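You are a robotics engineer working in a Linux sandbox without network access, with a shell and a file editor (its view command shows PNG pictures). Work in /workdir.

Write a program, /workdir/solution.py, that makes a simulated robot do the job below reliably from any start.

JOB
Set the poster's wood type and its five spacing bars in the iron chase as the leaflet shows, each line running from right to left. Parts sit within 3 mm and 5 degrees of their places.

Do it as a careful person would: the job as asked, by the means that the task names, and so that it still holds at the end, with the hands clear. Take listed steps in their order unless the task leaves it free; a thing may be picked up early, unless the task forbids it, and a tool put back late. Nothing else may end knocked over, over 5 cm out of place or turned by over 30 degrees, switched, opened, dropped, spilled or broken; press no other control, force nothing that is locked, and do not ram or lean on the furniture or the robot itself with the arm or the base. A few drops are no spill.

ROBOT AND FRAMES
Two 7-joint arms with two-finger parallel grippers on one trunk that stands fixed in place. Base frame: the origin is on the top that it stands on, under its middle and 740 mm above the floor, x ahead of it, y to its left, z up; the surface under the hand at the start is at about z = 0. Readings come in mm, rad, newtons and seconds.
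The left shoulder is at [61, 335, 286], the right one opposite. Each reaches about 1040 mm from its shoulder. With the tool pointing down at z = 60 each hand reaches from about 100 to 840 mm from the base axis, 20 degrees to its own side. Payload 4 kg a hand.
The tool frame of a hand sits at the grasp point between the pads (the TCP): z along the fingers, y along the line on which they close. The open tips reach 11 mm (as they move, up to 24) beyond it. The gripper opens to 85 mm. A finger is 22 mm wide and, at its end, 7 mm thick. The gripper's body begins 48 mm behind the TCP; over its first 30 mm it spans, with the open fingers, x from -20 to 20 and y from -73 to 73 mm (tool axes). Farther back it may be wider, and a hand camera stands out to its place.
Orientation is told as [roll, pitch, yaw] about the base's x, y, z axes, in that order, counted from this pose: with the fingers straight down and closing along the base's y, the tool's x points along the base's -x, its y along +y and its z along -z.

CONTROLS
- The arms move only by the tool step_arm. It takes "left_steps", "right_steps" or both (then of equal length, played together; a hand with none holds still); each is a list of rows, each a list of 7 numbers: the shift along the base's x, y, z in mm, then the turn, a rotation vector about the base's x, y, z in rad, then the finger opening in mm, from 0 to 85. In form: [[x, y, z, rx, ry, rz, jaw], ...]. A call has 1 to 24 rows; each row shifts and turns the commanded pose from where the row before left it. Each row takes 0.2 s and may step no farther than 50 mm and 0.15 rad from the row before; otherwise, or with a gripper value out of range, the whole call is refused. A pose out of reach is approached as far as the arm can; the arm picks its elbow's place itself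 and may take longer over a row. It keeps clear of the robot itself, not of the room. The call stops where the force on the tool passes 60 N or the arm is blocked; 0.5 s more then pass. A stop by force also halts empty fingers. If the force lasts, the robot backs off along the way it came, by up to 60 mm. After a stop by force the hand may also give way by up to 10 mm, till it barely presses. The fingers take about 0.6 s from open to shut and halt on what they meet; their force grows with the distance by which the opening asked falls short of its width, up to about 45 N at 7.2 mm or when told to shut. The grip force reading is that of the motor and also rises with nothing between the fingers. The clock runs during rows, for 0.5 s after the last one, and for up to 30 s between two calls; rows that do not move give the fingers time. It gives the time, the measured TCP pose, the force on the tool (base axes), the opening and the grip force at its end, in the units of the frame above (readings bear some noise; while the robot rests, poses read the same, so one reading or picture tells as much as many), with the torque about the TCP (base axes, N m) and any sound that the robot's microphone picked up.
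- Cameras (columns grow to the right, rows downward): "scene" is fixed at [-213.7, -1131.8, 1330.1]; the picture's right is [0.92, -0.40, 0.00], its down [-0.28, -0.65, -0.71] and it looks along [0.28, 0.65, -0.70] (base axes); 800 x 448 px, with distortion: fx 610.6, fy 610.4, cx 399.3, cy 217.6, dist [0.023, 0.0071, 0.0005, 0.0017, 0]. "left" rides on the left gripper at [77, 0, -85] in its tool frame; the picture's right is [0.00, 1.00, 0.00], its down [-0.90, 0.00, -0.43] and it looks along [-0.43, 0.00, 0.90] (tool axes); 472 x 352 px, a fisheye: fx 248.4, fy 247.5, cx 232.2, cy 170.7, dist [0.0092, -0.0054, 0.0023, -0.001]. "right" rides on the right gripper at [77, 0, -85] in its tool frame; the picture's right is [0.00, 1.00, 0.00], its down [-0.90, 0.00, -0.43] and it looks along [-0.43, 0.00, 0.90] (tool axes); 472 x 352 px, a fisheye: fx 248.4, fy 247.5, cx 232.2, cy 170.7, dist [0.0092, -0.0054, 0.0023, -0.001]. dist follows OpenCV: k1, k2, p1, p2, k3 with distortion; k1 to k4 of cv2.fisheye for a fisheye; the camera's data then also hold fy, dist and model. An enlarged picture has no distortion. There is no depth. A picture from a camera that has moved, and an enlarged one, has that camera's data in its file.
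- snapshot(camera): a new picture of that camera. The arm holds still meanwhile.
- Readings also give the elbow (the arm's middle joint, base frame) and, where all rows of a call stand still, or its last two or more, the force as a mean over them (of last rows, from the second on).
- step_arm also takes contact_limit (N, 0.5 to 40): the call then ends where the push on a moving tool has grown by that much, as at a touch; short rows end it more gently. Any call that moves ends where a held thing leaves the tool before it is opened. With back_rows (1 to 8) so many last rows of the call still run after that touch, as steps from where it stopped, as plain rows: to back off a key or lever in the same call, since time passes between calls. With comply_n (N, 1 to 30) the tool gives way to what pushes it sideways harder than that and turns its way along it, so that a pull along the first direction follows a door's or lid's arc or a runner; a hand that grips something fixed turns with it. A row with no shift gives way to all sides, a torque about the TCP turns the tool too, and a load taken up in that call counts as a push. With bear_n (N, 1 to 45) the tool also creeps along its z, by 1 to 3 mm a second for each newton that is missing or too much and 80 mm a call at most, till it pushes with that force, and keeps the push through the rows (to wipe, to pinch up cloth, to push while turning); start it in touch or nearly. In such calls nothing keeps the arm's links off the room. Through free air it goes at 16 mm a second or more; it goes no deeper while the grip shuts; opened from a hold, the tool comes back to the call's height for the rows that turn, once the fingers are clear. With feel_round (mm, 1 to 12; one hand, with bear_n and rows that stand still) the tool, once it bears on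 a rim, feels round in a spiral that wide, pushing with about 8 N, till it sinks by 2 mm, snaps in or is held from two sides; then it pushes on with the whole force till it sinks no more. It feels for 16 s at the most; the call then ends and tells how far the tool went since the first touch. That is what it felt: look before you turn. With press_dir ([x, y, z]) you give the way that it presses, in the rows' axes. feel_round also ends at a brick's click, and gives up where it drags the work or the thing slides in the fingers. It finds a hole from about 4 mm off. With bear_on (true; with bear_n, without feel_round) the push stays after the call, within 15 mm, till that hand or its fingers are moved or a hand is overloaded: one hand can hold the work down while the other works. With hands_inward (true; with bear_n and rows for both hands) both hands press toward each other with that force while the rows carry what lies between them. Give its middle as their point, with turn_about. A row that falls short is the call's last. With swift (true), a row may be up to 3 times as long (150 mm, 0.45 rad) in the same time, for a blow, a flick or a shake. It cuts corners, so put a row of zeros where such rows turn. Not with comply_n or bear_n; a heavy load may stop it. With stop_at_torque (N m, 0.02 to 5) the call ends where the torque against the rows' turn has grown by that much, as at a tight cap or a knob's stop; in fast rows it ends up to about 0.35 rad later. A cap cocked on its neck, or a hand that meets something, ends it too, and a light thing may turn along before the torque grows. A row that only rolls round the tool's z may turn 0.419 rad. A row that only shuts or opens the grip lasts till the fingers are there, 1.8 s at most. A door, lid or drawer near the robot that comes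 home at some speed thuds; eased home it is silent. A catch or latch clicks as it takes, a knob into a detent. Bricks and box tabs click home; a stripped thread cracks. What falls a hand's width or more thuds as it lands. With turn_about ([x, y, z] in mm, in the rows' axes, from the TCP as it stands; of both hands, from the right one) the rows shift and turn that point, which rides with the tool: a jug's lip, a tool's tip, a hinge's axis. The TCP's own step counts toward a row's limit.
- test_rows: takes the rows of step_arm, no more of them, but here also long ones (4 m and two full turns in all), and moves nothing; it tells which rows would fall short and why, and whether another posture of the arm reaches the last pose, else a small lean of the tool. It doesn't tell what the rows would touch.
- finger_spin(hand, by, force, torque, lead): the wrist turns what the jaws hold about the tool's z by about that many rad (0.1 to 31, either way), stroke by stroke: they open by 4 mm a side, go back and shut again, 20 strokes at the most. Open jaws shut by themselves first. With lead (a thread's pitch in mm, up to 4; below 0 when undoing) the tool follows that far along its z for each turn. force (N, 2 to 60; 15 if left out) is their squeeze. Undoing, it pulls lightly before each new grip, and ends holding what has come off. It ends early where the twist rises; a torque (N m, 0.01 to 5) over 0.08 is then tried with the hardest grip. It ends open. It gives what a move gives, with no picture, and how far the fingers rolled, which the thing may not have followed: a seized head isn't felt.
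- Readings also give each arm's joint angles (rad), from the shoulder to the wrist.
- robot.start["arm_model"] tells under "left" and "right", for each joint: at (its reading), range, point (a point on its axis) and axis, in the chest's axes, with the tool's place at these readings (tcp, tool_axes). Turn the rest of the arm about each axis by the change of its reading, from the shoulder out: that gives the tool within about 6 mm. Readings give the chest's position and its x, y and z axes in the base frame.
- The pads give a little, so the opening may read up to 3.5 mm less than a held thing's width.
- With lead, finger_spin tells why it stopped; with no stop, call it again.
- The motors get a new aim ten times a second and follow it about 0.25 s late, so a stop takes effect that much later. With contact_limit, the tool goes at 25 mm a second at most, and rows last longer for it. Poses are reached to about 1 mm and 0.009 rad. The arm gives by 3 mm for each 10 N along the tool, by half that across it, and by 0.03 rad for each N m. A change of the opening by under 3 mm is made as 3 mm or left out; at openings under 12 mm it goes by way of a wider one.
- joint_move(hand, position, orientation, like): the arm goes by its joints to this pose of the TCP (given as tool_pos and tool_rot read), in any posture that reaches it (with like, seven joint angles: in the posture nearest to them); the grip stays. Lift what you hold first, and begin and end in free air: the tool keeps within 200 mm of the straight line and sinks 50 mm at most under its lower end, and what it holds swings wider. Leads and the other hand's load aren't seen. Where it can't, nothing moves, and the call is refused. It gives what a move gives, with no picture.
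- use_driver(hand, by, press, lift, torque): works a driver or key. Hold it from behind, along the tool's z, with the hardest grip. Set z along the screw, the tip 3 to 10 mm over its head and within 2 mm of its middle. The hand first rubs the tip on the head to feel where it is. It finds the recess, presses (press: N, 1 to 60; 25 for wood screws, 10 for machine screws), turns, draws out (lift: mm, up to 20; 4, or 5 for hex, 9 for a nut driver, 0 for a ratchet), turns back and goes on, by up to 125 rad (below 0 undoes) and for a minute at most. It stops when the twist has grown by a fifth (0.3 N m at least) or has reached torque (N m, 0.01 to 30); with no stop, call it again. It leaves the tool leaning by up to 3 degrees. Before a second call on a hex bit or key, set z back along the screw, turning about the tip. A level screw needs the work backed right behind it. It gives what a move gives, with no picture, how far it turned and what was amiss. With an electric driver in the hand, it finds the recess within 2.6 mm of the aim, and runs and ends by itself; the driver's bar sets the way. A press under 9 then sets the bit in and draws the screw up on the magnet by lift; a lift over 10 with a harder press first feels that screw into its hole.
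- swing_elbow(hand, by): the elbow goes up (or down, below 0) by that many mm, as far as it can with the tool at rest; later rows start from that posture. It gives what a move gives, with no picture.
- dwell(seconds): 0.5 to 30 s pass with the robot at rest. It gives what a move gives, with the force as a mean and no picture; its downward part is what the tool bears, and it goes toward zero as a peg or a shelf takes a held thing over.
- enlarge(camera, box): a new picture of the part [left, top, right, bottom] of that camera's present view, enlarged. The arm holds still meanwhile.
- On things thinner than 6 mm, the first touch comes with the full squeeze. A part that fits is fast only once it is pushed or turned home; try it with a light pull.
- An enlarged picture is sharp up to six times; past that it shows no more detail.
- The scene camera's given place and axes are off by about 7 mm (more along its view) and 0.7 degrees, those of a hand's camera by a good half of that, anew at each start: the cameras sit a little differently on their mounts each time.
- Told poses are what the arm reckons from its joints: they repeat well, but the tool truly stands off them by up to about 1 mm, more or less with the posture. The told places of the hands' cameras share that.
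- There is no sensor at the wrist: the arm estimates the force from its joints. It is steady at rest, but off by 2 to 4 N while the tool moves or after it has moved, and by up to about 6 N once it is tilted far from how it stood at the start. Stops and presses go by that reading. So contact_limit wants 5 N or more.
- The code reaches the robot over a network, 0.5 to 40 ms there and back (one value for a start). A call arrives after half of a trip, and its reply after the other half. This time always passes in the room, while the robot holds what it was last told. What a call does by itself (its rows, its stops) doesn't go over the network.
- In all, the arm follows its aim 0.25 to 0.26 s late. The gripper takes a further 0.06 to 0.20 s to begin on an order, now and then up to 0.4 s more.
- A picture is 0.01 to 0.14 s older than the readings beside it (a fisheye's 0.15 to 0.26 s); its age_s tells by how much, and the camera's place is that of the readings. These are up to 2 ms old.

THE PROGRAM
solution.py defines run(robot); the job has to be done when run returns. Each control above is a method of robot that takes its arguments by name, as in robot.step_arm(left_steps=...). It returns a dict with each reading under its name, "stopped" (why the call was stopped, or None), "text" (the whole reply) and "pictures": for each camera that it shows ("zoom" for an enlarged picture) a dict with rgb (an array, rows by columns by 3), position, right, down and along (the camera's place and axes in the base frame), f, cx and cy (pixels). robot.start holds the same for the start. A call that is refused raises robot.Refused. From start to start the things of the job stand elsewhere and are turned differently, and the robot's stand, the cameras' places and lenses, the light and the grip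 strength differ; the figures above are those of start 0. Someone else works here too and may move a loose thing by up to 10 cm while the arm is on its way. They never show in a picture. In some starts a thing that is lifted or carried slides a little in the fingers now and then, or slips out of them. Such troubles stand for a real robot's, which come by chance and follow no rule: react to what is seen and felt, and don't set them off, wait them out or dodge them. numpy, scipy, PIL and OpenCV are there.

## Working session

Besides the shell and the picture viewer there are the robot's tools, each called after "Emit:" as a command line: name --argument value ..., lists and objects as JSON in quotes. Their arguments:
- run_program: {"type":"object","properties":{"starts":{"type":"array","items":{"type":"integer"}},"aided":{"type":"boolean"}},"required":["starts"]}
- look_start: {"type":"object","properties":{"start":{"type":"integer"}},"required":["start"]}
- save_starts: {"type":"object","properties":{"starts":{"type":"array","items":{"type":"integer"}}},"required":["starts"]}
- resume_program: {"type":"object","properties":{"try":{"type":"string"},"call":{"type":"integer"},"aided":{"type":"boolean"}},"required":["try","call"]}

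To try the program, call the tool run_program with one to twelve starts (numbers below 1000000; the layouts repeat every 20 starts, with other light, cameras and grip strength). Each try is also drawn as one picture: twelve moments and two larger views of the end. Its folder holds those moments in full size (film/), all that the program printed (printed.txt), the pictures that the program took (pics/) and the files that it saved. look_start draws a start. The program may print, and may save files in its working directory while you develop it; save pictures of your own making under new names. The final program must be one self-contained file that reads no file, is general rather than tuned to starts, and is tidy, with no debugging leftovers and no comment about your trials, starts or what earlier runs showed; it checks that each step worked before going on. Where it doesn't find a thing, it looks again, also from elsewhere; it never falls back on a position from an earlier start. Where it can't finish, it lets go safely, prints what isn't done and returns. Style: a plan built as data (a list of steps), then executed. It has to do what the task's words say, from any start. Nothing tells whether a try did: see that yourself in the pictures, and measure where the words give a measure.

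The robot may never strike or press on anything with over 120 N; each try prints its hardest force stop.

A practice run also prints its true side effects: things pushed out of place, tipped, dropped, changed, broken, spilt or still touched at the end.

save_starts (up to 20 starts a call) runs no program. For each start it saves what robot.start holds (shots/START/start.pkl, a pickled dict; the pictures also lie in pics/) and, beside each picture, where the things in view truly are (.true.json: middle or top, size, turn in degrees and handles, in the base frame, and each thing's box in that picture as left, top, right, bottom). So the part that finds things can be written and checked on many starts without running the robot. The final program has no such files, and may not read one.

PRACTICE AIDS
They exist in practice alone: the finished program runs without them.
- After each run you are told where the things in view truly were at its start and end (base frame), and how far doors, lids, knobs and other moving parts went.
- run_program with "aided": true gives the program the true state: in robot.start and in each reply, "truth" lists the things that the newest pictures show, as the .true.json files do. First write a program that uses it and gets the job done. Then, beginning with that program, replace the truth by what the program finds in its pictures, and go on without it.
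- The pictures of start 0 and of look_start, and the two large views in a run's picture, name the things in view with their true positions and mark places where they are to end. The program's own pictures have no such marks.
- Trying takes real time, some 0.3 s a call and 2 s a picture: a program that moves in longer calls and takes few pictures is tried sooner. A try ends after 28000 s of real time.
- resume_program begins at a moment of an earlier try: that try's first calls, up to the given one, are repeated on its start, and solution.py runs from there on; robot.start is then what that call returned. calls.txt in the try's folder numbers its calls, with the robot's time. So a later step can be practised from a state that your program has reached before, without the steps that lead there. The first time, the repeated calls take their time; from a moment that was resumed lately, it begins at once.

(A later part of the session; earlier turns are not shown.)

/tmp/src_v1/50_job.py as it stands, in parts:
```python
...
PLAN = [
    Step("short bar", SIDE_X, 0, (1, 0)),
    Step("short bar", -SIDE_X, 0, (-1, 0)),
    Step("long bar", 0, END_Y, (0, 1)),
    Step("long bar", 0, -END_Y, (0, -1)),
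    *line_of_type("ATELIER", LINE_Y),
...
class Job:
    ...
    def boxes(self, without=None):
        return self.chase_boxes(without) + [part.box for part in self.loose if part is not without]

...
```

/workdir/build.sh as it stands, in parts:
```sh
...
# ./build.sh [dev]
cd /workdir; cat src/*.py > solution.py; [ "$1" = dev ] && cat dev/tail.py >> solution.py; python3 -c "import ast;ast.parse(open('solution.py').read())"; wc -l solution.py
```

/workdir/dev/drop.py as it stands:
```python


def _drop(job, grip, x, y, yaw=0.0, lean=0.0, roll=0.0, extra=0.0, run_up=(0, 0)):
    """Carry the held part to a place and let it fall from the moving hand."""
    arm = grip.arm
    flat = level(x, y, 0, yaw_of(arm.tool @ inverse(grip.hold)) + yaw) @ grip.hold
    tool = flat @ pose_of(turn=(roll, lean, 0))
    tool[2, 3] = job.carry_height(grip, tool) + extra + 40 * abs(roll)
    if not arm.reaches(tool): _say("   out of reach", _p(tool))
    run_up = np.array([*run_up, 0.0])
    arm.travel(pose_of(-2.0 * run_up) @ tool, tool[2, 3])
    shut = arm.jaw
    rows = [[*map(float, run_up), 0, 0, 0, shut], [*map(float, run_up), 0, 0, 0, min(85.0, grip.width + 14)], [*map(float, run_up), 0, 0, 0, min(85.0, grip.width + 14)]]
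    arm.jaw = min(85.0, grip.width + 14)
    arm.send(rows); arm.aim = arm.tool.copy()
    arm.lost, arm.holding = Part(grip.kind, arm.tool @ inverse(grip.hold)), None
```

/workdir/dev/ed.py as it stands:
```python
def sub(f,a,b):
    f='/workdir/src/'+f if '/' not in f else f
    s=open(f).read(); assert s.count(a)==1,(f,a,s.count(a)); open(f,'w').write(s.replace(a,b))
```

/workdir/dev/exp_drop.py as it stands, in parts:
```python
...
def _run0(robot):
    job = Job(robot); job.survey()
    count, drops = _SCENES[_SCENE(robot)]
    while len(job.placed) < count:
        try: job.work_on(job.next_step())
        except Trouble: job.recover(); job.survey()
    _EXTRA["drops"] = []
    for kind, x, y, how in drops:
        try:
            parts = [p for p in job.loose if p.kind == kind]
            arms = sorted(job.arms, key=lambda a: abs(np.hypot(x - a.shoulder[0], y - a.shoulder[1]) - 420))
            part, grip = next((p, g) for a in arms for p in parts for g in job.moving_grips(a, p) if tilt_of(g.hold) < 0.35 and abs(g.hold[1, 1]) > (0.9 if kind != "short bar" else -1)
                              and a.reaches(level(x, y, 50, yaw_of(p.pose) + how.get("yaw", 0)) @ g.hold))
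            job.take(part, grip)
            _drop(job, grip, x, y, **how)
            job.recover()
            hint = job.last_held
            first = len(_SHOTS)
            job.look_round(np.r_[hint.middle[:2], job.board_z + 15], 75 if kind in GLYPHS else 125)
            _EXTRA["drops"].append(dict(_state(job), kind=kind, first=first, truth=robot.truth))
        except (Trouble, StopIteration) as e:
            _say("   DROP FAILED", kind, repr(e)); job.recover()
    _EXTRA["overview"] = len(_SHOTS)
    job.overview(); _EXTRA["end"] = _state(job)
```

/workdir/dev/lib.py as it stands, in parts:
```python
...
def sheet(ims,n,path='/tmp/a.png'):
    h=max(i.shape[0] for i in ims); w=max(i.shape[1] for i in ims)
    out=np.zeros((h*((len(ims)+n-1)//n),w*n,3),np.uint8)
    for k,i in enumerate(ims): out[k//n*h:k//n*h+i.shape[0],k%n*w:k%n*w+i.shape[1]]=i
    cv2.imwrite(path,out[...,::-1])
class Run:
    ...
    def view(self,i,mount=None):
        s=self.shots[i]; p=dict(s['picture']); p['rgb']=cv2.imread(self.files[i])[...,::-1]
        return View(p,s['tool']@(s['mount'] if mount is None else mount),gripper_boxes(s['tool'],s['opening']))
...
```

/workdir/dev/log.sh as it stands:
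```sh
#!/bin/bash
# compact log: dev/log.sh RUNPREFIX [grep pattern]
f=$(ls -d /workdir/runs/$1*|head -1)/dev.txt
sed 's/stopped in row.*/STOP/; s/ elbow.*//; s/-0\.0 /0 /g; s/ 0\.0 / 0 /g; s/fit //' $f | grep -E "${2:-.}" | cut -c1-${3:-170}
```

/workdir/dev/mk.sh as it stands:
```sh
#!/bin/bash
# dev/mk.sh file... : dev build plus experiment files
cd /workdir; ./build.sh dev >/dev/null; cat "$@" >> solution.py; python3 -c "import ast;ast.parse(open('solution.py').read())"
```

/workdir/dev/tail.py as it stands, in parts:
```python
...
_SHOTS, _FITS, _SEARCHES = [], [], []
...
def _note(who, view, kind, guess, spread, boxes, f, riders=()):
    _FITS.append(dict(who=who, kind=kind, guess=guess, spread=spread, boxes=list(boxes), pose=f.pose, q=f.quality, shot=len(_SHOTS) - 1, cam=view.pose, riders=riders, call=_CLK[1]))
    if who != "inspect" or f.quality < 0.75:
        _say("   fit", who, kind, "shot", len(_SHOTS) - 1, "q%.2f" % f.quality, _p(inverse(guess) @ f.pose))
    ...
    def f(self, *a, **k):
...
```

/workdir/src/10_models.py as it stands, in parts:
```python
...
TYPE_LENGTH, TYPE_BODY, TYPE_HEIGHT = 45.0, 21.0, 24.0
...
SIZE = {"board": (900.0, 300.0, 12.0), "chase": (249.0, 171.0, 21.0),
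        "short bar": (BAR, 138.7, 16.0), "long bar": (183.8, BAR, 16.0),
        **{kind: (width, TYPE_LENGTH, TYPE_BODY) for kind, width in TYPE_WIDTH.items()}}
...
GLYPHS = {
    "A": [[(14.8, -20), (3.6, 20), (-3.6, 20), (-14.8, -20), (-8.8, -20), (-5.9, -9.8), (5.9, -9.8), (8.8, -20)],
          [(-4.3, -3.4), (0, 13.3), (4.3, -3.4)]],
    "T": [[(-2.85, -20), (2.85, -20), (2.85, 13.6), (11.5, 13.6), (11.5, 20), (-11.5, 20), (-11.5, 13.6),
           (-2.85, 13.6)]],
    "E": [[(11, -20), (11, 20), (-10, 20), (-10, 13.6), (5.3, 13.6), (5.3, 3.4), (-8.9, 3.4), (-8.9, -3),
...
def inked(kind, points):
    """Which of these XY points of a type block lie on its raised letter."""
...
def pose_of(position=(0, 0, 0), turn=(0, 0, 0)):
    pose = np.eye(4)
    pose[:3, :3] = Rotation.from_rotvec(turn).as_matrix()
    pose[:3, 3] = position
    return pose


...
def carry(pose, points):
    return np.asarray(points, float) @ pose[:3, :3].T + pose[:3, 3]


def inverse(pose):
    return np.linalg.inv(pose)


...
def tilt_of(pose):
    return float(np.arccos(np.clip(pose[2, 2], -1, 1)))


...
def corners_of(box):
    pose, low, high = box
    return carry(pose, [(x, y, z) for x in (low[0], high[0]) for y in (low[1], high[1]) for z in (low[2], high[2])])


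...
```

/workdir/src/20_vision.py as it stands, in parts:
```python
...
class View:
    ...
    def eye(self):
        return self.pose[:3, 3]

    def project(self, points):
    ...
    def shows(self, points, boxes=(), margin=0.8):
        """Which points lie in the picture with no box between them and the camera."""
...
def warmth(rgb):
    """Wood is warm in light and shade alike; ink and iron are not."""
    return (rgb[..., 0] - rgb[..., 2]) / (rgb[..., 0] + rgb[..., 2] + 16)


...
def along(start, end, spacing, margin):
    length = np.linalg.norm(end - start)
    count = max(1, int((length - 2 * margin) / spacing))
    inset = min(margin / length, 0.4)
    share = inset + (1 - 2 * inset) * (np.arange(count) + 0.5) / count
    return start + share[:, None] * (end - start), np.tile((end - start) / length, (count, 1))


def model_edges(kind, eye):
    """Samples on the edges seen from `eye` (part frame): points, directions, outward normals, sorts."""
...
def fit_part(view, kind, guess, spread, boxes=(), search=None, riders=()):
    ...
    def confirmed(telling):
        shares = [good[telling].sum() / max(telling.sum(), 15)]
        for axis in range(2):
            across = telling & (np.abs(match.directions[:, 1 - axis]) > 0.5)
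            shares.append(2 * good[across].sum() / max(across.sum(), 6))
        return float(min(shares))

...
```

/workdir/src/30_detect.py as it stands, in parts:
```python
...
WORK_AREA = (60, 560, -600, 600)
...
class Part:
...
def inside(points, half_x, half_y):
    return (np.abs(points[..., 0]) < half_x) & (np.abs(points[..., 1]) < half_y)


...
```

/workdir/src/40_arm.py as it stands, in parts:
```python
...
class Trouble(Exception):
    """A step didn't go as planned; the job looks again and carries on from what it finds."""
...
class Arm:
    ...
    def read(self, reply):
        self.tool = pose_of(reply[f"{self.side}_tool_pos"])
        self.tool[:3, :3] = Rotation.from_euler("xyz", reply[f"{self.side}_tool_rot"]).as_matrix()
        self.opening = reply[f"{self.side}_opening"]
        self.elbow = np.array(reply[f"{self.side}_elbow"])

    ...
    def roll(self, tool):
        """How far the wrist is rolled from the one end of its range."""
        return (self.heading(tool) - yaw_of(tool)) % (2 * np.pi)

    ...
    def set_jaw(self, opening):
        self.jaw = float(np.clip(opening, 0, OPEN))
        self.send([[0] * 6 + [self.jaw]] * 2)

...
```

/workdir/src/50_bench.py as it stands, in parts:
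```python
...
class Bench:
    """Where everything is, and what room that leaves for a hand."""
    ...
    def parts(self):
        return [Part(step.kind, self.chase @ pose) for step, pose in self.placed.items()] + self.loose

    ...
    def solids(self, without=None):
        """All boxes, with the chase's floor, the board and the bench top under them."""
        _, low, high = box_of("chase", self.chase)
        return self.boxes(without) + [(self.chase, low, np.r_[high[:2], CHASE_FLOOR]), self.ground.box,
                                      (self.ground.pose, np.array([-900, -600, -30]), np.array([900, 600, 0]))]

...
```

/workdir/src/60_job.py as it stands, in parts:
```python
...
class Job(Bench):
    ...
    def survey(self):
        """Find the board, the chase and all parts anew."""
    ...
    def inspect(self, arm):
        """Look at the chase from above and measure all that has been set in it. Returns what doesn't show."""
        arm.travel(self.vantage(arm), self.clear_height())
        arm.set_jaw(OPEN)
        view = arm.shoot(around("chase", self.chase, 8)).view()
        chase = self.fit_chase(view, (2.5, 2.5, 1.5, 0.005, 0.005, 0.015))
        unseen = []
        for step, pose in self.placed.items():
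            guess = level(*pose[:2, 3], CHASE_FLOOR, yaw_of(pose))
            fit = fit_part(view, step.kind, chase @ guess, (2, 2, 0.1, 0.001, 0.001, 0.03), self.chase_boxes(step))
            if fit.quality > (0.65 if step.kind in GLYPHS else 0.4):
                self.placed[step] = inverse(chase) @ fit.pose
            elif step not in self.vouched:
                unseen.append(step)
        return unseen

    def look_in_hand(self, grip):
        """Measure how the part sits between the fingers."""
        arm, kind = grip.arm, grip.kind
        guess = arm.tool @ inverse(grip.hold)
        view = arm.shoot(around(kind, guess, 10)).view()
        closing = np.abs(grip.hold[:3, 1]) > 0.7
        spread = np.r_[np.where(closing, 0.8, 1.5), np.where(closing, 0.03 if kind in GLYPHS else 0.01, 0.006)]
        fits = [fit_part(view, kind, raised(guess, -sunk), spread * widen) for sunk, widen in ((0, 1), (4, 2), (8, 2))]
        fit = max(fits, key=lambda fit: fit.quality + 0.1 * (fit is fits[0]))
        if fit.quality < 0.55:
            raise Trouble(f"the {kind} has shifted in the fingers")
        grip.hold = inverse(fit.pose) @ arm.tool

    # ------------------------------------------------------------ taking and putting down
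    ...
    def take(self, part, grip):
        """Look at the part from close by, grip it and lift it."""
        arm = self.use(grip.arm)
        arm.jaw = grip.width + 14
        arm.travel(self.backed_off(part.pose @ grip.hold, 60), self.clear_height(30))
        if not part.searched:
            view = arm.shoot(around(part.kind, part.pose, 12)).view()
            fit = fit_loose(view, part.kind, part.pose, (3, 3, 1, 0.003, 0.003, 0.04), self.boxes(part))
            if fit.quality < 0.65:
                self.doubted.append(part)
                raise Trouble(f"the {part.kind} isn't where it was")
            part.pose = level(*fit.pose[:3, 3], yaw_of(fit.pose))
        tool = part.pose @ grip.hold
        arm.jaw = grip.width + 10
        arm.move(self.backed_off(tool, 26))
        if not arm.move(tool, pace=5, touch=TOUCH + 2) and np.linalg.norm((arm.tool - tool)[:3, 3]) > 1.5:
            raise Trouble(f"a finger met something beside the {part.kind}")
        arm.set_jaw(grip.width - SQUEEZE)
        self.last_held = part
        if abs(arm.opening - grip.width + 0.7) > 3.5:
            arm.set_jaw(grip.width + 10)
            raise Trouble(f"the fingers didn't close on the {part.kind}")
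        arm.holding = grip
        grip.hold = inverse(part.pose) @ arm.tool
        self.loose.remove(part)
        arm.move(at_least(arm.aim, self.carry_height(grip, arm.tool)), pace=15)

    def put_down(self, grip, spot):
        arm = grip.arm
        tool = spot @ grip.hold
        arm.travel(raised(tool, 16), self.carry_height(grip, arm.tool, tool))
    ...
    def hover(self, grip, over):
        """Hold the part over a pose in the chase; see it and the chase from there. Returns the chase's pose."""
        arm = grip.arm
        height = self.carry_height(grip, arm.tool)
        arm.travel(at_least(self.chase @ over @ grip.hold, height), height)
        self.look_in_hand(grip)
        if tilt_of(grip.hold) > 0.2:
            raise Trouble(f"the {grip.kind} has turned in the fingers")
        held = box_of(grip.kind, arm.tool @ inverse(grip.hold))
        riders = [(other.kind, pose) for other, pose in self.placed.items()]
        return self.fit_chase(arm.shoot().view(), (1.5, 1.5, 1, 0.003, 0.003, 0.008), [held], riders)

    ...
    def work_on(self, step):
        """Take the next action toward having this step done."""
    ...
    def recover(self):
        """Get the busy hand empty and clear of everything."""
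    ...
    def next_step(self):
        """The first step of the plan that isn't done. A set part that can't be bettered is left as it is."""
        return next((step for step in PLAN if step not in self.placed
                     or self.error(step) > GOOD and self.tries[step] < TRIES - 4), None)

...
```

```bash
cd /workdir && python3 - <<'EOF'
exec(open('dev/ed.py').read())
sub('20_vision.py',"for axis in range(2):",'for axis in range(2) if kind != "chase" or spread[0] > 2 else ():')
sub('60_job.py','''if fit.quality > (0.65 if step.kind in GLYPHS else 0.4):''','''if fit.quality > 0.62:''')
sub('60_job.py','''        if abs(arm.opening - grip.width + 0.7) > 3.5:
            arm.set_jaw(grip.width + 10)
            raise Trouble(f"the fingers didn't close on the {part.kind}")
        arm.holding = grip
        grip.hold = inverse(part.pose) @ arm.tool
        self.loose.remove(part)
''','''        grip.hold = inverse(part.pose) @ arm.tool
        if abs(arm.opening - grip.width + 0.7) > 3.5 or not (part.searched or self.look_in_hand(grip)):
            arm.set_jaw(grip.width + 10)
            raise Trouble(f"the fingers didn't close on the {part.kind} as planned")
        arm.holding = grip
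        self.loose.remove(part)
''')
sub('60_job.py','''        """Measure how the part sits between the fingers."""''','''        """Measure how the part sits between the fingers. False where it doesn't show there."""''')
sub('60_job.py','''        if fit.quality < 0.55:
            raise Trouble(f"the {kind} has shifted in the fingers")
        grip.hold = inverse(fit.pose) @ arm.tool
''','''        if fit.quality > 0.55:
            grip.hold = inverse(fit.pose) @ arm.tool
        return fit.quality > 0.55
''')
sub('60_job.py','''        self.look_in_hand(grip)
        if tilt_of(grip.hold) > 0.2:
            raise Trouble(f"the {grip.kind} has turned in the fingers")
''','''        if not self.look_in_hand(grip) or tilt_of(grip.hold) > 0.2:
            raise Trouble(f"the {grip.kind} has shifted in the fingers")
''')
sub('dev/exp_drop.py','''    while len(job.placed) < count:
        try: job.work_on(job.next_step())
        except Trouble: job.recover(); job.survey()
''','''    troubles = 0
    while len(job.placed) < count:
        try: job.work_on(job.next_step())
        except Trouble:
            troubles += 1
            if troubles > 3: return
            job.recover(); job.survey()
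''')
sub('dev/tail.py','''    if who != "inspect" or f.quality < 0.75:''','''    again = who == "look_in_hand" and len(_FITS) > 1 and _FITS[-2]["shot"] == _FITS[-1]["shot"] and _FITS[-2]["q"] > f.quality - 0.1
    if (who != "inspect" or f.quality < 0.75) and not again:''')
EOF
echo '_SCENE = lambda robot: 1' > /tmp/s.py; dev/mk.sh dev/drop.py dev/exp_drop.py /tmp/s.py
```

```text
(no output)
```

Emit:
run_program --starts '[5]' --aided true

```text
start 5: the program ran to its end; ended at 700 s after 429 calls; force stops 0; side effects: none; picture: runs/026_start5/film.png
truly, at the start (base frame, mm): iron type chase middle [260.0, 128.0, 23.0], turned -90.0 degrees; short spacing bar middle [285.0, 296.0, 20.0], turned -90.0 degrees; short spacing bar middle [285.0, -152.0, 20.0], turned -90.0 degrees; long spacing bar middle [385.0, 128.0, 20.0], turned -90.0 degrees; long spacing bar middle [433.0, 128.0, 20.0], turned -90.0 degrees; long spacing bar middle [180.0, -272.0, 20.0], turned -90.0 degrees; letter a block middle [250.0, -285.0, 24.0], turned -90.0 degrees; letter t block middle [327.0, 431.0, 24.0], turned -90.0 degrees; letter e block middle [327.0, 363.0, 24.0], turned -90.0 degrees; letter l block middle [250.0, -217.0, 24.0], turned -90.0 degrees; letter i block middle [404.0, -285.0, 24.0], turned -90.0 degrees; letter e block middle [250.0, 431.0, 24.0], turned -90.0 degrees; letter r block middle [250.0, 363.0, 24.0], turned -90.0 degrees; letter o block middle [327.0, -217.0, 24.0], turned -90.0 degrees; letter u block middle [404.0, 363.0, 24.0], turned -90.0 degrees; letter v block middle [250.0, -353.0, 24.0], turned -90.0 degrees
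truly, at the end (base frame, mm): iron type chase middle [260.0, 128.0, 23.0], turned -90.0 degrees; short spacing bar middle [260.0, 228.0, 25.0], turned -90.0 degrees; short spacing bar middle [260.0, 27.0, 25.0], turned -90.0 degrees; long spacing bar middle [322.0, 128.0, 25.0], turned -90.0 degrees; long spacing bar middle [198.0, 128.0, 25.0], turned -90.0 degrees; long spacing bar middle [180.0, -272.0, 20.0], turned -90.0 degrees; letter a block middle [291.0, 52.0, 29.0], turned -90.0 degrees; letter t block middle [291.0, 83.0, 29.0], turned -90.0 degrees; letter e block middle [291.0, 109.0, 29.0], turned -90.0 degrees; letter l block middle [291.0, 135.0, 29.0], turned -90.0 degrees; letter e block middle [250.0, 431.0, 24.0], turned -90.0 degrees; letter r block middle [250.0, 363.0, 24.0], turned -90.0 degrees; letter o block middle [245.0, -284.0, 24.0], turned 94.0 degrees; letter u block middle [341.0, -100.0, 24.0], turned 55.0 degrees; letter v block middle [250.0, -353.0, 24.0], turned -90.0 degrees; letter r block middle [285.0, 281.0, 27.0], turned 165.0 degrees
^^^^^^^^^^^^^^^
  File "solution.py", line 724, in move
    return self.move(targets[-1], pace=min(pace, 15), rest=2, again=False)
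           ~~~~~~~~~^^^^^^^^^^^^^^^^^^^^^^^^^^^^^^^^^^^^^^^^^^^^^^^^^^^^^^
  File "solution.py", line 726, in move
    raise Trouble(f"the {self.side} arm didn't get there: {stopped or 'it fell short'}")
<run_path>.Trouble: the left arm didn't get there: it fell short
```

```bash
cd /workdir; dev/log.sh 026_start5 "look_in_hand|TROUBLE" 100 | head -24;  dev/log.sh 026_start5 "." 150 | tail -75 | grep -v "^  File\|^    "
```

```text
   look_in_hand short bar shot 17 q0.96 [0.4 0 0.4 | 0.2 0 -0.5]
   look_in_hand short bar shot 18 q1.00 [0 0.2 0.4 | 0.2 0 -0.2]
   look_in_hand short bar shot 22 q1.00 [0.5 0 -0.1 | 0.2 0 -0.3]
   look_in_hand short bar shot 23 q1.00 [0.1 0.2 0.4 | 0.2 0 -0.1]
   look_in_hand long bar shot 27 q0.98 [-0.4 -0.4 -0.1 | 0 -0.1 -0.1]
   look_in_hand long bar shot 28 q1.00 [0.0 0 1.4 | 0 0.2 -0.0]
   look_in_hand long bar shot 32 q0.98 [-0.5 -0.6 -0.5 | 0 -0.1 -0.1]
   look_in_hand long bar shot 33 q1.00 [0 0 1.5 | 0 0.2 -0.0]
   look_in_hand A shot 37 q0.92 [-0.6 -0.1 0 | 0 1.0 -0.1]
   look_in_hand A shot 38 q0.92 [-0.4 -0.1 -0.8 | 0 -0.3 -0.1]
   look_in_hand T shot 42 q0.96 [0.1 -1.1 0.1 | 0.1 -0.1 -0.3]
   look_in_hand T shot 43 q0.85 [0.1 -0.1 0 | 0 -0.1 -0.1]
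   look_in_hand E shot 47 q0.96 [0.1 -0.4 0.1 | 0 -0.4 0.0]
   look_in_hand E shot 48 q0.91 [0.5 0 -0.3 | 0 -0.6 -0.0]
   look_in_hand L shot 52 q0.99 [0.2 1.3 1.3 | 0 0.3 -0.1]
   look_in_hand L shot 53 q0.99 [-0.1 0 -0.3 | -0.1 -0.2 -0.0]
   look_in_hand I shot 57 q0.93 [-0.1 0.5 0.9 | 0 -1.2 0.0]
   look_in_hand E shot 63 q0.81 [0.4 0.8 0.4 | 0.2 -0.6 -0.3]
   look_in_hand R shot 69 q0.95 [0.1 0.3 -0.1 | 0.1 0.6 0.0]
   look_in_hand O shot 75 q1.00 [-0.8 -0.5 -0.1 | -0.1 0.6 -0.4]
   look_in_hand U shot 81 q1.00 [-0.1 0.6 0.7 | 0 -0.1 -0.3]
   TROUBLE look_round the right arm didn't get there: it fell short
   look_in_hand ! shot 86 q0.86 [-0.9 -1.1 0.1 | 0 0.8 0.0]
   look_in_hand T shot 92 q0.81 [0.9 1.4 1.0 | -0.1 0.3 -0.2]
t=535 c=318 recover
t=537 c=320 look_round [ 262.01930259 -334.92355936   27.28363066] 75
t=550 c=328 take U[403.9 363.0 12.6 | 0 0.0 -90.3] right[5.9 0 29.5 | 0 17.2 0.0]
   take U shot 80 q0.99 [0 1.7 0.4 | 0 0 -0.2]
   look_in_hand U shot 81 q1.00 [-0.1 0.6 0.7 | 0 -0.1 -0.3]
   out of reach [329.8 -96.8 129.2 | 49.1 -23.3 -91.4]
   send 338 right [344.8 -35.4 129.8 | 49.0 -23.7 -91.3] F [ 2.5 -4.3  2.4] open 59.1 
t=575 c=338 recover
   send 339 right [344.8 -35.5 129.7 | 49.0 -23.7 -91.3] F [ 2.5 -4.3  2.4] open 64.1 
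   send 340 right [344.8 -35.4 129.7 | 49.0 -23.7 -91.3] F [ 2.5 -4.3  2.4] open 64.1 
t=577 c=340 look_round [358.65406441 -30.58061116  27.28363066] 75
   text 347 ['right hand out of reach, approached as far as the arm can: row 4 (row 4: joint 6, 7 at its end (1 is at the shoulder); short by 3.0 mm a
   text 348 ['right hand out of reach, approached as far as the arm can: row 1 (row 1: joint 6, 7 at its end (1 is at the shoulder); short by 3.0 mm a
   TROUBLE look_round the right arm didn't get there: it fell short
   DROP FAILED U Trouble("the right arm didn't get there: it fell short")
t=592 c=348 recover
t=594 c=350 take ![404.1 430.8 12.6 | 0 0 -90.0] left[0.0 0 29.9 | 0 0.0 0.0]
   take ! shot 85 q0.97 [-0.1 0.1 -0.3 | 0 0 -0.2]
   look_in_hand ! shot 86 q0.86 [-0.9 -1.1 0.1 | 0 0.8 0.0]
   out of reach [400.5 329.4 124.0 | 30.7 -31.9 -85.8]
t=636 c=362 recover
t=638 c=364 look_round [508.06724002 328.44566543  27.28363066] 75
t=651 c=372 take T[328.3 -286.3 11.6 | 0 0 -90.5] left[0.0 0 29.9 | 0 0.0 180.0]
   take T shot 91 q0.96 [-2.3 0.1 -0.4 | 0 0 0.4]
   look_in_hand T shot 92 q0.81 [0.9 1.4 1.0 | -0.1 0.3 -0.2]
   text 381 ['heard: thud']
t=671 c=381 recover
t=672 c=383 look_round [ 210.75836906 -133.35312901   27.28363066] 75
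t=692 c=392 take long bar[181.5 -271.9 12.0 | 0 0 -90.6] left[0.0 0 27.3 | 0 0.0 180.0]
   text 393 ['left hand out of reach, approached as far as the arm can: row 13 (row 13: the arm would meet the other arm; short by 9.0 mm and 0.105 ra
   text 394 ['left hand out of reach, approached as far as the arm can: row 1 (row 1: the arm would meet the other arm; short by 10.0 mm and 0.122 rad
   TROUBLE take the left arm didn't get there: it fell short
   DROP FAILED long bar Trouble("the left arm didn't get there: it fell short")
t=697 c=394 recover
   text 396 ['left hand out of reach, approached as far as the arm can: row 1 (row 1: the arm would meet the other arm; short by 9.0 mm and 0 rad)']
   text 397 ['left hand out of reach, approached as far as the arm can: row 1 (row 1: the arm would meet the other arm; short by 9.0 mm and 0 rad)']
   TROUBLE recover the left arm didn't get there: it fell short
Traceback (most recent call last):
<run_path>.Trouble: the left arm didn't get there: it fell short
During handling of the above exception, another exception occurred:
Traceback (most recent call last):
<run_path>.Trouble: the left arm didn't get there: it fell short
END t=700 calls=397 real=603
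```

```bash
cd /workdir && grep "text" runs/026_start5/dev.txt | cut -c1-420; python3 - <<'EOF'
exec(open('dev/lib.py').read())
R=Run('026_start5')
D=pickle.load(open(R.d+'/dev.pkl','rb'))
print([ (d['kind'],d['first']) for d in D['extra']['drops']])
print(json.dumps(D['extra']['drops'][2]['truth'])[:900])
for i in range(len(R.shots)-14,len(R.shots)): print(i,R.shots[i]['side'],R.shots[i]['tool'][:3,3],R.shots[i]['elbow'])
ids=[d['first']+k for d in D['extra']['drops'] for k in range(4)]
ims=[cv2.resize(R.view(i).rgb.astype(np.uint8),(300,300),interpolation=cv2.INTER_AREA) for i in ids]
sheet(ims,4)
EOF
```

```text
   text 347 ['right hand out of reach, approached as far as the arm can: row 4 (row 4: joint 6, 7 at its end (1 is at the shoulder); short by 3.0 mm and 0.14 rad)']
   text 348 ['right hand out of reach, approached as far as the arm can: row 1 (row 1: joint 6, 7 at its end (1 is at the shoulder); short by 3.0 mm and 0.122 rad)']
   text 381 ['heard: thud']
   text 393 ['left hand out of reach, approached as far as the arm can: row 13 (row 13: the arm would meet the other arm; short by 9.0 mm and 0.105 rad)']
   text 394 ['left hand out of reach, approached as far as the arm can: row 1 (row 1: the arm would meet the other arm; short by 10.0 mm and 0.122 rad)']
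   text 396 ['left hand out of reach, approached as far as the arm can: row 1 (row 1: the arm would meet the other arm; short by 9.0 mm and 0.0 rad)']
   text 397 ['left hand out of reach, approached as far as the arm can: row 1 (row 1: the arm would meet the other arm; short by 9.0 mm and 0.0 rad)']
[('I', 58), ('E', 64), ('R', 70), ('O', 76), ('!', 87), ('T', 93)]
[{"name": "iron type chase", "centre": [260.0, 128.0, 23.0], "size": [249.0, 171.0, 21.0], "yaw": -90.0, "tilt": 0, "foot_top_z": [12.0, 33.0]}, {"name": "short spacing bar", "centre": [260.0, 228.0, 25.0], "size": [16.0, 139.0, 16.0], "yaw": -90.0, "tilt": 0, "foot_top_z": [17.0, 33.0]}, {"name": "short spacing bar", "centre": [260.0, 27.0, 25.0], "size": [16.0, 139.0, 16.0], "yaw": -90.0, "tilt": 0, "foot_top_z": [17.0, 33.0]}, {"name": "long spacing bar", "centre": [322.0, 128.0, 25.0], "size": [184.0, 16.0, 16.0], "yaw": -90.0, "tilt": 0, "foot_top_z": [17.0, 33.0]}, {"name": "long spacing bar", "centre": [198.0, 128.0, 25.0], "size": [184.0, 16.0, 16.0], "yaw": -90.0, "tilt": 0, "foot_top_z": [17.0, 33.0]}, {"name": "long spacing bar", "centre": [180.0, -272.0, 20.0], "size": [184.0, 16.0, 16.0], "yaw": -90.0, "tilt": 0, "foot_top_z": [12.0, 28.0]}, {"name": "letter a block", "centr
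83 right [357.3   3.2 161.5] [ 139.9 -115.9  639.9]
84 right [392.5 -27.2 161.7] [120.9 -17.  561.1]
85 left [404.4 431.  101.7] [235.  362.  666.9]
86 left [403.7 430.9  42.3] [285.  377.1 638. ]
87 left [484.  358.5 158.2] [236.1 303.  666.8]
88 left [536.8 355.3 158.1] [295.9 344.9 633.8]
89 left [536.7 302.6 157.9] [301.2 354.1 630. ]
90 left [483.8 297.8 158.1] [232.1 330.1 670. ]
91 left [ 328.7 -286.5  100.3] [215.9  -4.1 488.9]
92 left [ 329.2 -284.8   40.4] [221.  -13.8 468. ]
93 left [230.5 -99.  158.1] [ 99.  130.  654.1]
94 left [ 244.8 -151.3  158.1] [165.9  89.  614. ]
95 left [ 195.  -168.6  158.1] [173.2  83.  607. ]
96 left [ 174.4 -120.1  158.8] [153.1 144.9 652. ]
```

View /tmp/a.png

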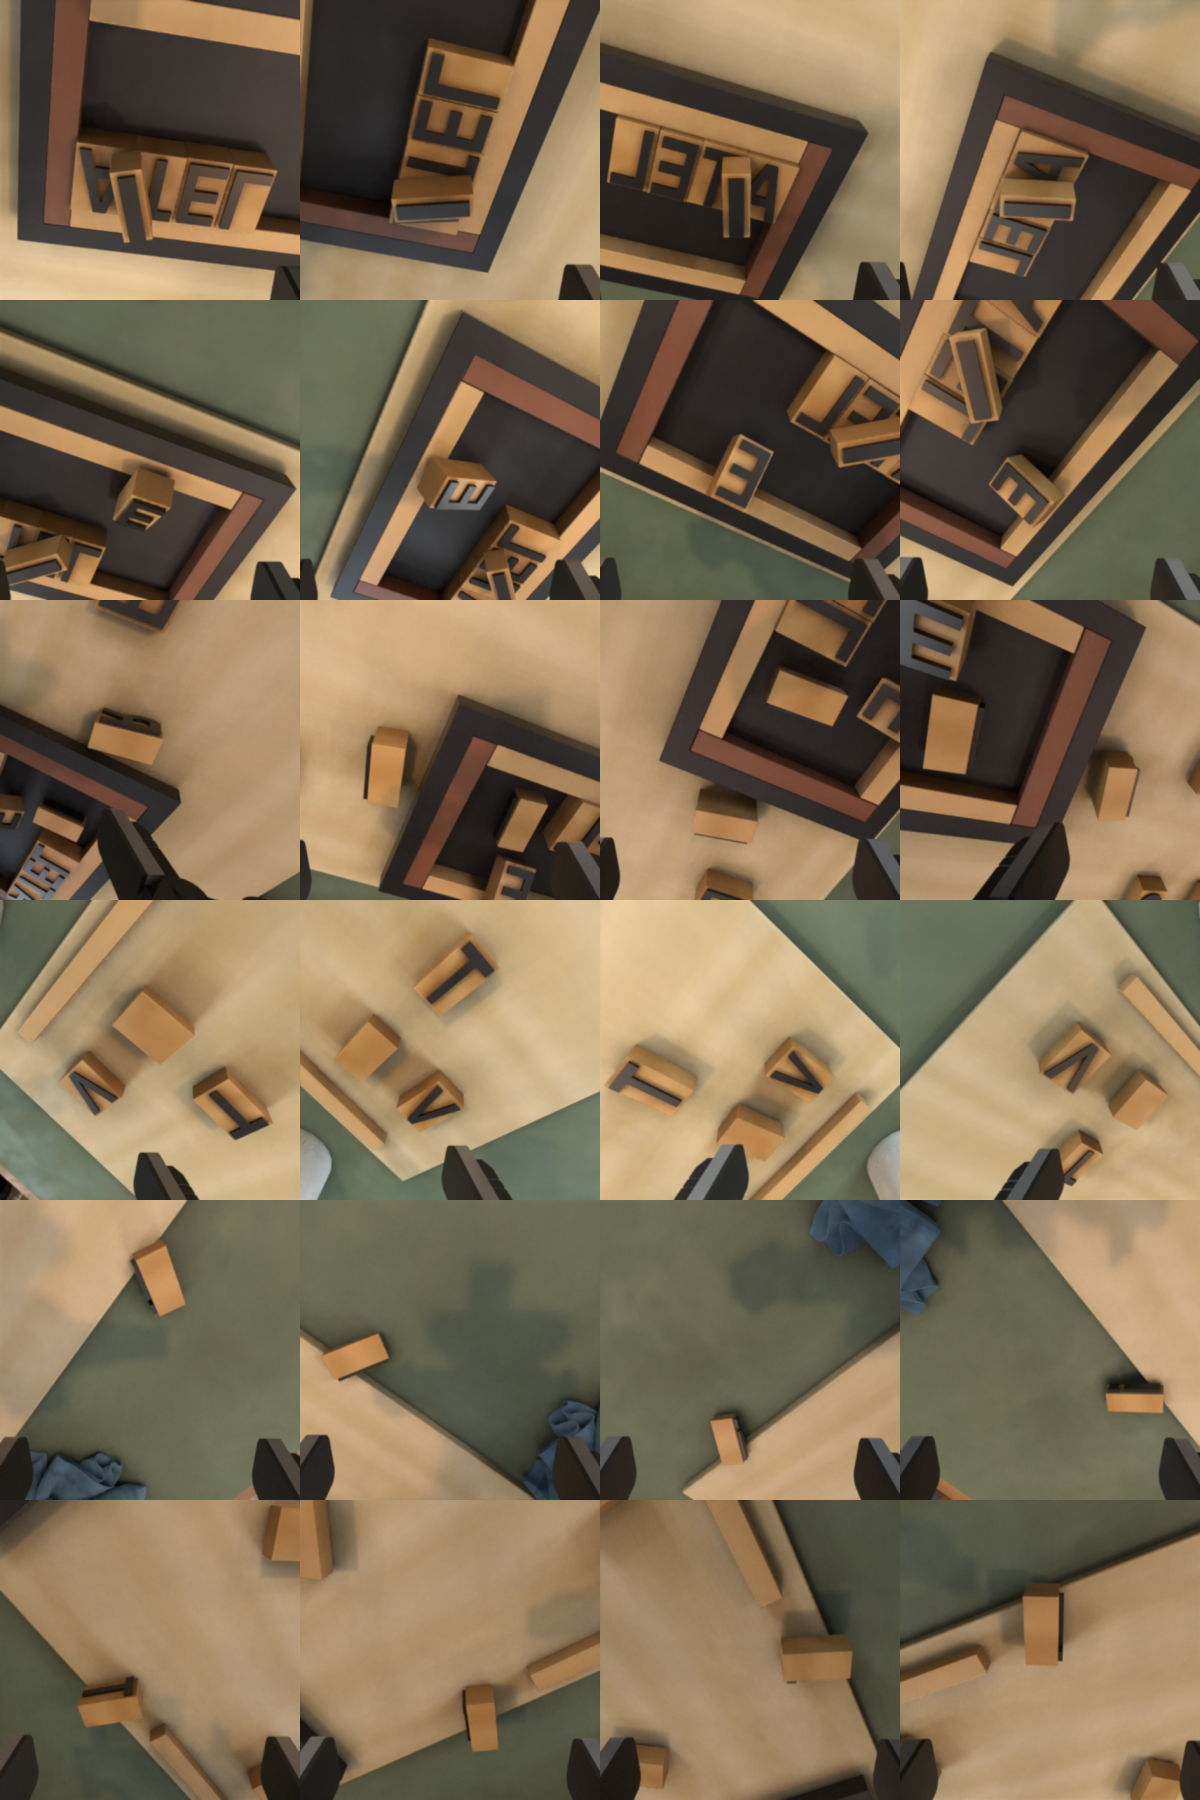

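```bash
cd /workdir
cat > src/35_stray.py <<'EOF'
# ---------------------------------------------------------------- parts that have tumbled

BINS = 12                       # directions of edges


def direction_bin(dx, dy):
    return np.rint(np.arctan2(dy, dx) * (BINS / np.pi)).astype(int) % BINS


def sharp_edges(rgb):
    """Thin lines where the colour steps, leaving out soft shadows, and the direction of each."""
    gx, gy = (cv2.Sobel(np.log(rgb + 30), -1, *order) / 8 for order in ((1, 0), (0, 1)))
    gx, gy = (g - 0.6 * g.mean(2, keepdims=True) for g in (gx, gy))     # hue tells more than brightness
    a, b = (cv2.GaussianBlur(t.sum(2), (0, 0), 1) for t in (gx * gx - gy * gy, 2 * gx * gy))
    slope, angle = np.hypot(a, b) ** 0.5, np.arctan2(b, a) / 2
    steps = (np.int16(1e4 * slope * part) for part in (np.cos(angle), np.sin(angle)))
    noise = 1e4 * np.median(slope)
    edges = cv2.Canny(*steps, 20 + 1.5 * noise, 40 + 2.5 * noise, L2gradient=True) > 0
    return edges & (slope > 1.15 * cv2.GaussianBlur(slope, (0, 0), 3.5)), direction_bin(-np.sin(angle), np.cos(angle))


def distance_to(mask):
    return cv2.distanceTransform(np.uint8(~mask), cv2.DIST_L2, 3)


def by_direction(mask, bins):
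    """For each direction, the distance in pixels to the nearest marked edge that runs about that way."""
    return np.stack([distance_to(mask & ((bins - k + 1) % BINS <= 2)) for k in range(BINS)])


class Clues:
    """The edges of an enlarged picture, and which of them the known things don't account for."""

    def __init__(self, view, bench):
        self.view = view
        self.pixel = (view.eye[2] - bench.board_z) / abs(view.pose[2, 2]) / view.focal[0]
        self.matrix = np.float32(np.vstack([np.c_[np.diag(view.focal), view.centre], (0, 0, 1)]) @ inverse(view.pose)[:3])
        edges, bins = sharp_edges(view.rgb)
        known, known_bins = np.zeros_like(edges), np.zeros_like(bins)
        for part in bench.parts() + [Part("chase", bench.chase), bench.ground]:
            points, directions, *_ = model_edges(part.kind, carry(inverse(part.pose), view.eye))
            shown = view.shows(carry(part.pose, points), bench.boxes(), margin=-1)
            pixels, ahead = (view.project(carry(part.pose, p[shown])) for p in (points, points + directions))
            column, row = np.rint(pixels).astype(int).T
            known[row, column], known_bins[row, column] = True, direction_bin(*(ahead - pixels).T)
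        hand = np.zeros(edges.shape, np.uint8)
        for box in view.gripper:
            corners = corners_of(box)
            if carry(inverse(view.pose), corners)[:, 2].min() > 5:
                cv2.fillConvexPoly(hand, cv2.convexHull(np.int32(view.project(corners))), 1)
        self.hidden = distance_to(hand > 0) < 4
        self.hidden[[0, -1]] = self.hidden[:, [0, -1]] = True
        self.wood = np.clip((warmth(view.rgb) - 0.08) / 0.1, 0, 1)
        edges &= ~self.hidden & (cv2.dilate(self.wood, np.ones((7, 7))) > 0.5)
        self.novel = edges & (np.take_along_axis(by_direction(known, known_bins), bins[None], 0)[0] > 2.2 / self.pixel)
        self.to_edge, self.to_novel = (by_direction(mask, bins) * self.pixel for mask in (edges, self.novel))
        self.tables = {}

    def table(self, tolerance):
        """What each pixel says for an edge of each direction, for plain wood and for ink."""
        if tolerance not in self.tables:
            any_edge, novel = (np.clip(1 - d / tolerance, 0, 1) for d in (self.to_edge, self.to_novel))
            plain = self.wood * np.clip(0.3 + self.to_edge.min(0) / 2, 0, 1)
            layers = np.concatenate([0.5 * any_edge + 0.5 * novel, [plain, 1 - self.wood]])
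            layers[:BINS, self.hidden], layers[BINS:, self.hidden] = 0.25, 0.6
            self.tables = {tolerance: np.float32(layers)}
        return self.tables[tolerance]


class Terrain:
    """The height of the known things over a grid of the work area."""

    def __init__(self, bench):
        self.points = np.stack(np.meshgrid(np.arange(*WORK_AREA[:2], 2.0), np.arange(*WORK_AREA[2:], 2.0), [0.0],
                                           indexing="ij"), axis=-1)[:, :, 0]
        for pose, low, high in bench.solids():
            top = corners_of((pose, low, high))[:, 2].max()
            covered = inside(carry(inverse(pose), self.points) - (low + high) / 2, *(high - low)[:2] / 2 - 1)
            self.points[covered, 2] = np.maximum(self.points[covered, 2], top)

    def gaps(self, poses, points):
        """How high the lowest of these points is over the terrain, at each pose."""
        x, y, z = np.moveaxis(poses[:, :3, :3] @ points.T + poses[:, :3, 3:], 1, 0)
        i, j = (np.clip(np.rint((v - start) / 2).astype(int), 0, count - 1)
                for v, start, count in zip((x, y), WORK_AREA[::2], self.points.shape))
        return np.min(z - self.points[i, j, 2], axis=1)


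def novelty(clues, terrain):
    """Over the terrain's grid: how dense the unexplained edges are, in the pictures that show each place."""
    points = terrain.points + (0, 0, 12)
    total, count = np.zeros(points.shape[:2]), np.zeros(points.shape[:2])
    for clue in clues:
        density = cv2.GaussianBlur(np.float32(clue.novel), (0, 0), 12 / clue.pixel) / clue.pixel
        pixels = np.float32(clue.view.project(points))
        shown = cv2.remap(np.float32(~clue.hidden), pixels, None, cv2.INTER_NEAREST)
        total += shown * np.sqrt(cv2.remap(density, pixels, None, cv2.INTER_NEAREST))
        count += shown
    return (total / np.maximum(count, max(1, count.max() - 1))) ** 2


def oddities(clues, bench):
    """Places on or beside the board where the pictures show something unknown, the likeliest first."""
    terrain = Terrain(bench)
    rating = novelty(clues, terrain) * inside(carry(inverse(bench.board), terrain.points), *np.array(SIZE["board"][:2]) / 2 + 40)
    if bench.last_held:
        rating *= 1 + 2 * np.exp(-np.sum((terrain.points - bench.last_held.middle)[..., :2] ** 2, axis=-1) / 100 ** 2)
    places = []
    for _ in range(3):
        places.append(terrain.points[np.unravel_index(np.argmax(rating), rating.shape)])
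        rating[np.linalg.norm((terrain.points - places[-1])[..., :2], axis=-1) < 70] = 0
    return places


class Shape:
    """Samples of a part's edges and faces, about the middle of its body, to rate many poses at once."""

    def __init__(self, kind, spacing):
        half = np.array(SIZE[kind]) / 2
        axes = np.eye(3)
        samples = []            # point, direction, two normals of which one must face the camera, layer, weight

        def add(points, direction, normals, layer, weight):
            samples.extend((point, direction, *normals, layer, weight) for point in points)

        for a, b, c in ((0, 1, 2), (1, 2, 0), (2, 0, 1)):
            for first, second in product((-1, 1), repeat=2):
                middle = half * (first * axes[b] + second * axes[c])
                step = spacing * max(1, half[a] / 30)
                points, _ = along(middle - half * axes[a], middle + half * axes[a], step, 1)
                add(points, axes[a], (first * axes[b], second * axes[c]), 0, 1)
            grid = np.array([s * axes[b] + t * axes[c] for s in np.linspace(-0.7, 0.7, 3 + int(half[b] / 20))
                             for t in np.linspace(-0.7, 0.7, 3 + int(half[c] / 20))])
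            for side in (-1, 1):
                points = half * (grid + side * axes[a])
                if kind in GLYPHS and a == 2 and side > 0:
                    points = points[~np.any([inked(kind, points + shift) for shift in product((-2, 2), (-2, 2), [0])], 0)]
                add(points, axes[0], (side * axes[a],) * 2, BINS, 1)
        relief = TYPE_HEIGHT - TYPE_BODY
        for outline in GLYPHS.get(kind, ()):
            ring = np.c_[np.array(outline, float), np.full(len(outline), half[2])]
            due = 0
            for start, end in zip(ring, np.roll(ring, -1, axis=0)):
                length = np.linalg.norm(end - start)
                direction = (end - start) / length
                points = start + np.arange(due, length, 1.5 * spacing)[:, None] * direction
                due = (due - length) % (1.5 * spacing)
                outward = np.cross(direction, axes[2])
                add(points + (0, 0, relief / 2), direction, (axes[2],) * 2, 0, 0.7)
                add(points[::2] - 2 * outward + (0, 0, relief), direction, (axes[2],) * 2, BINS + 1, 1)
                rim = np.any(np.abs(points + 5 * outward)[:, :2] > half[:2], axis=1)
                add(points[rim] + (0, 0, 0.7 * relief), direction, (outward,) * 2, BINS + 1, 1)
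        self.points, self.directions, *self.normals, self.layers, self.weights = map(np.array, zip(*samples))
        self.points, self.directions = np.float32(self.points), np.float32(self.directions)
        self.edge = self.layers == 0

    def rate(self, poses, clues, tolerance):
        """For each pose: the share of the edges and the share of the faces that the pictures confirm."""
        poses = np.float32(poses)
        total, count = np.zeros((2, len(poses), 2))
        groups = np.float32(np.c_[self.edge, ~self.edge] * self.weights[:, None])
        for clue in clues:
            matrix, table = clue.matrix @ poses, clue.table(tolerance)
            x, y, z = np.moveaxis(matrix[..., :3] @ self.points.T + matrix[..., 3:], 1, 0)
            dx, dy, dz = np.moveaxis(matrix[..., :3] @ self.directions[self.edge].T, 1, 0)
            x, y = x / z, y / z
            layers = np.tile(self.layers, (len(poses), 1))
            layers[:, self.edge] = direction_bin(dx - x[:, self.edge] * dz, dy - y[:, self.edge] * dz)
            row, column = (np.clip(v + 0.5, 0, size - 1).astype(int) for v, size in zip((y, x), table.shape[1:]))
            sight = np.einsum("nji,nj->ni", poses[:, :3, :3], clue.view.eye - poses[:, :3, 3])
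            sight /= np.linalg.norm(sight, axis=1, keepdims=True)
            facing = np.float32(np.clip(5 * np.maximum(*(sight @ normals.T for normals in self.normals)) - 0.3, 0, 1))
            total += (facing * table[layers, row, column]) @ groups
            count += facing @ groups
        return total / count


def find_stray(clues, bench, kind, random):
    """The (rating, part) that best explains what the pictures show beyond the known things."""
    terrain, half = Terrain(bench), np.array(SIZE[kind]) / 2
    coarse, fine = Shape(kind, 9), Shape(kind, 4)
    cube = Rotation.create_group("O").as_matrix()
    if kind not in GLYPHS:
        cube = cube[np.abs(cube[:, np.argmax(half), np.argmax(half)]) > 0.5]

    def rating(poses, shape, tolerance):
        ratings = []
        for batch in np.array_split(poses, len(poses) // 1000 + 1):
            gap = terrain.gaps(batch, coarse.points)
            ratings.append(shape.rate(batch, clues, tolerance) @ (1, 0.6)
                           - 0.02 * np.maximum(-gap - 2, 0) - 0.01 * np.clip(gap - 3, 0, 8))
        return np.concatenate(ratings)

    def thinned(poses, ratings, count, apart):
        """The best poses, no two of them alike."""
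        order = np.argsort(-ratings)[:8 * count]
        marks = np.c_[poses[order, :3, 3], (poses[order, :3, :3] * np.minimum(half, 25)).reshape(-1, 9)]
        kept, left = [], np.ones(len(order), bool)
        while left.any() and len(kept) < count:
            kept.append(np.argmax(left))
            left &= np.linalg.norm(marks - marks[kept[-1]], axis=1) > apart
        return poses[order[kept]]

    def climb(poses, shape, tolerance, rounds, brood):
        ratings = rating(poses, shape, tolerance)
        for _ in range(rounds):
            size = len(poses) * brood
            step = tolerance * np.exp(random.uniform(-1.8, 0, (size, 1))) * (random.random((size, 6)) < 0.6)
            shift = random.normal(size=(size, 3)) * step[:, :3] * np.maximum(1, half / 25)
            turn = random.normal(size=(size, 3)) * step[:, 3:] / np.hypot(half[[1, 2, 0]], half[[2, 0, 1]])
            trials = np.repeat(poses, brood, axis=0)
            trials[:, :3, 3] += (trials[:, :3, :3] @ shift[..., None])[..., 0]
            trials[:, :3, :3] = trials[:, :3, :3] @ Rotation.from_rotvec(turn).as_matrix()
            results = rating(trials, shape, tolerance).reshape(-1, brood)
            better = results.max(1) > ratings
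            poses[better] = trials[np.arange(len(poses)) * brood + results.argmax(1)][better]
            ratings = np.maximum(ratings, results.max(1))
        return poses, ratings

    def turned_over(poses):
        variants = np.repeat(poses, len(cube), axis=0)
        variants[:, :3, :3] = variants[:, :3, :3] @ np.tile(cube, (len(poses), 1, 1))
        return variants

    count = 16000
    odds = novelty(clues, terrain).ravel() ** 3 + 1e-12
    poses = np.tile(np.eye(4), (count, 1, 1))
    tilts = random.normal(size=(count, 3)) * (1, 1, 0) * random.choice((0, 0.3 if kind in GLYPHS else 0.1), (count, 1))
    poses[:, :3, :3] = (Rotation.from_rotvec(random.uniform(-np.pi, np.pi, (count, 1)) * (0, 0, 1))
                        * Rotation.from_rotvec(tilts)).as_matrix() @ cube[random.integers(len(cube), size=count)]
    poses[:, :3, 3] = terrain.points.reshape(-1, 3)[random.choice(odds.size, count, p=odds / odds.sum())]
    poses[:, :3, 3] += (poses[:, :3, :3] @ (random.uniform(-0.6, 0.6, (count, 3)) * half)[..., None])[..., 0]
    poses[:, 2, 3] -= terrain.gaps(poses, coarse.points) + random.choice((0, 1), count) * random.uniform(0, 8, count)
    poses, ratings = climb(thinned(poses, rating(poses, coarse, 8), 300, 8), coarse, 8, 8, 8)
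    for shape, tolerance, keep in ((coarse, 5, 60), (fine, 3, 12), (fine, 1.8, 3)):
        poses = turned_over(thinned(poses, ratings, keep, 8))
        poses, ratings = climb(poses, shape, tolerance, 2, 4)
        poses, ratings = climb(thinned(poses, ratings, max(keep, 12), tolerance), shape, tolerance, 14, 10)
    best = poses[np.argmax(ratings)]
    if kind not in GLYPHS:
        best = max(turned_over(best[None]), key=lambda pose: pose[2, 2])
    return ratings.max(), Part(kind, best @ pose_of((0, 0, -half[2])), searched=True)


EOF
cat > dev/stray.py <<'EOF'
exec(open('/workdir/dev/lib.py').read())
import time
def bench_of(s):
    b=Bench(); b.chase,b.board=s['chase'],s['board']; b.loose=[Part(k,p) for k,p,_ in s['loose']]; b.placed={PLAN[i]:p for i,p in s['placed'].items()}
    b.last_held=Part(*s['last_held']) if s['last_held'] else None
    return b
def cases(name):
    R=Run(name); D=pickle.load(open(R.d+'/dev.pkl','rb'))
    for d in D.get('extra',{}).get('drops',[]):
        yield R,d['kind'],bench_of(d),list(range(d['first'],d.get('last',d['first']+4))),d['truth']
EOF
python3 - <<'EOF'
exec(open('dev/stray.py').read())
ims=[]
for R,kind,b,ids,truth in cases('026_start5'):
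    t=time.time(); clues=[Clues(R.view(i),b) for i in ids]; t1=time.time()-t
    for c in clues:
        im=(c.view.rgb*0.6).astype(np.uint8); im[c.to_edge.min(0)==0]=(0,120,255); im[c.novel]=(255,255,0); im[c.hidden]//=3
        ims.append(im)
    print(kind,'%.1f'%t1,[round(c.pixel,2) for c in clues])
sheet([ims[i] for i in (0,2,5,9,12,14,17,21,22)],3)
EOF
```

```text
I 1.2 [np.float64(0.41), np.float64(0.43), np.float64(0.45), np.float64(0.47)]
E 1.1 [np.float64(0.48), np.float64(0.49), np.float64(0.5), np.float64(0.51)]
R 0.9 [np.float64(0.64), np.float64(0.47), np.float64(0.49), np.float64(0.55)]
O 0.8 [np.float64(0.64), np.float64(0.6), np.float64(0.59), np.float64(0.64)]
! 0.8 [np.float64(0.52), np.float64(0.52), np.float64(0.52), np.float64(0.52)]
T 0.7 [np.float64(0.51), np.float64(0.5), np.float64(0.49), np.float64(0.47)]
```

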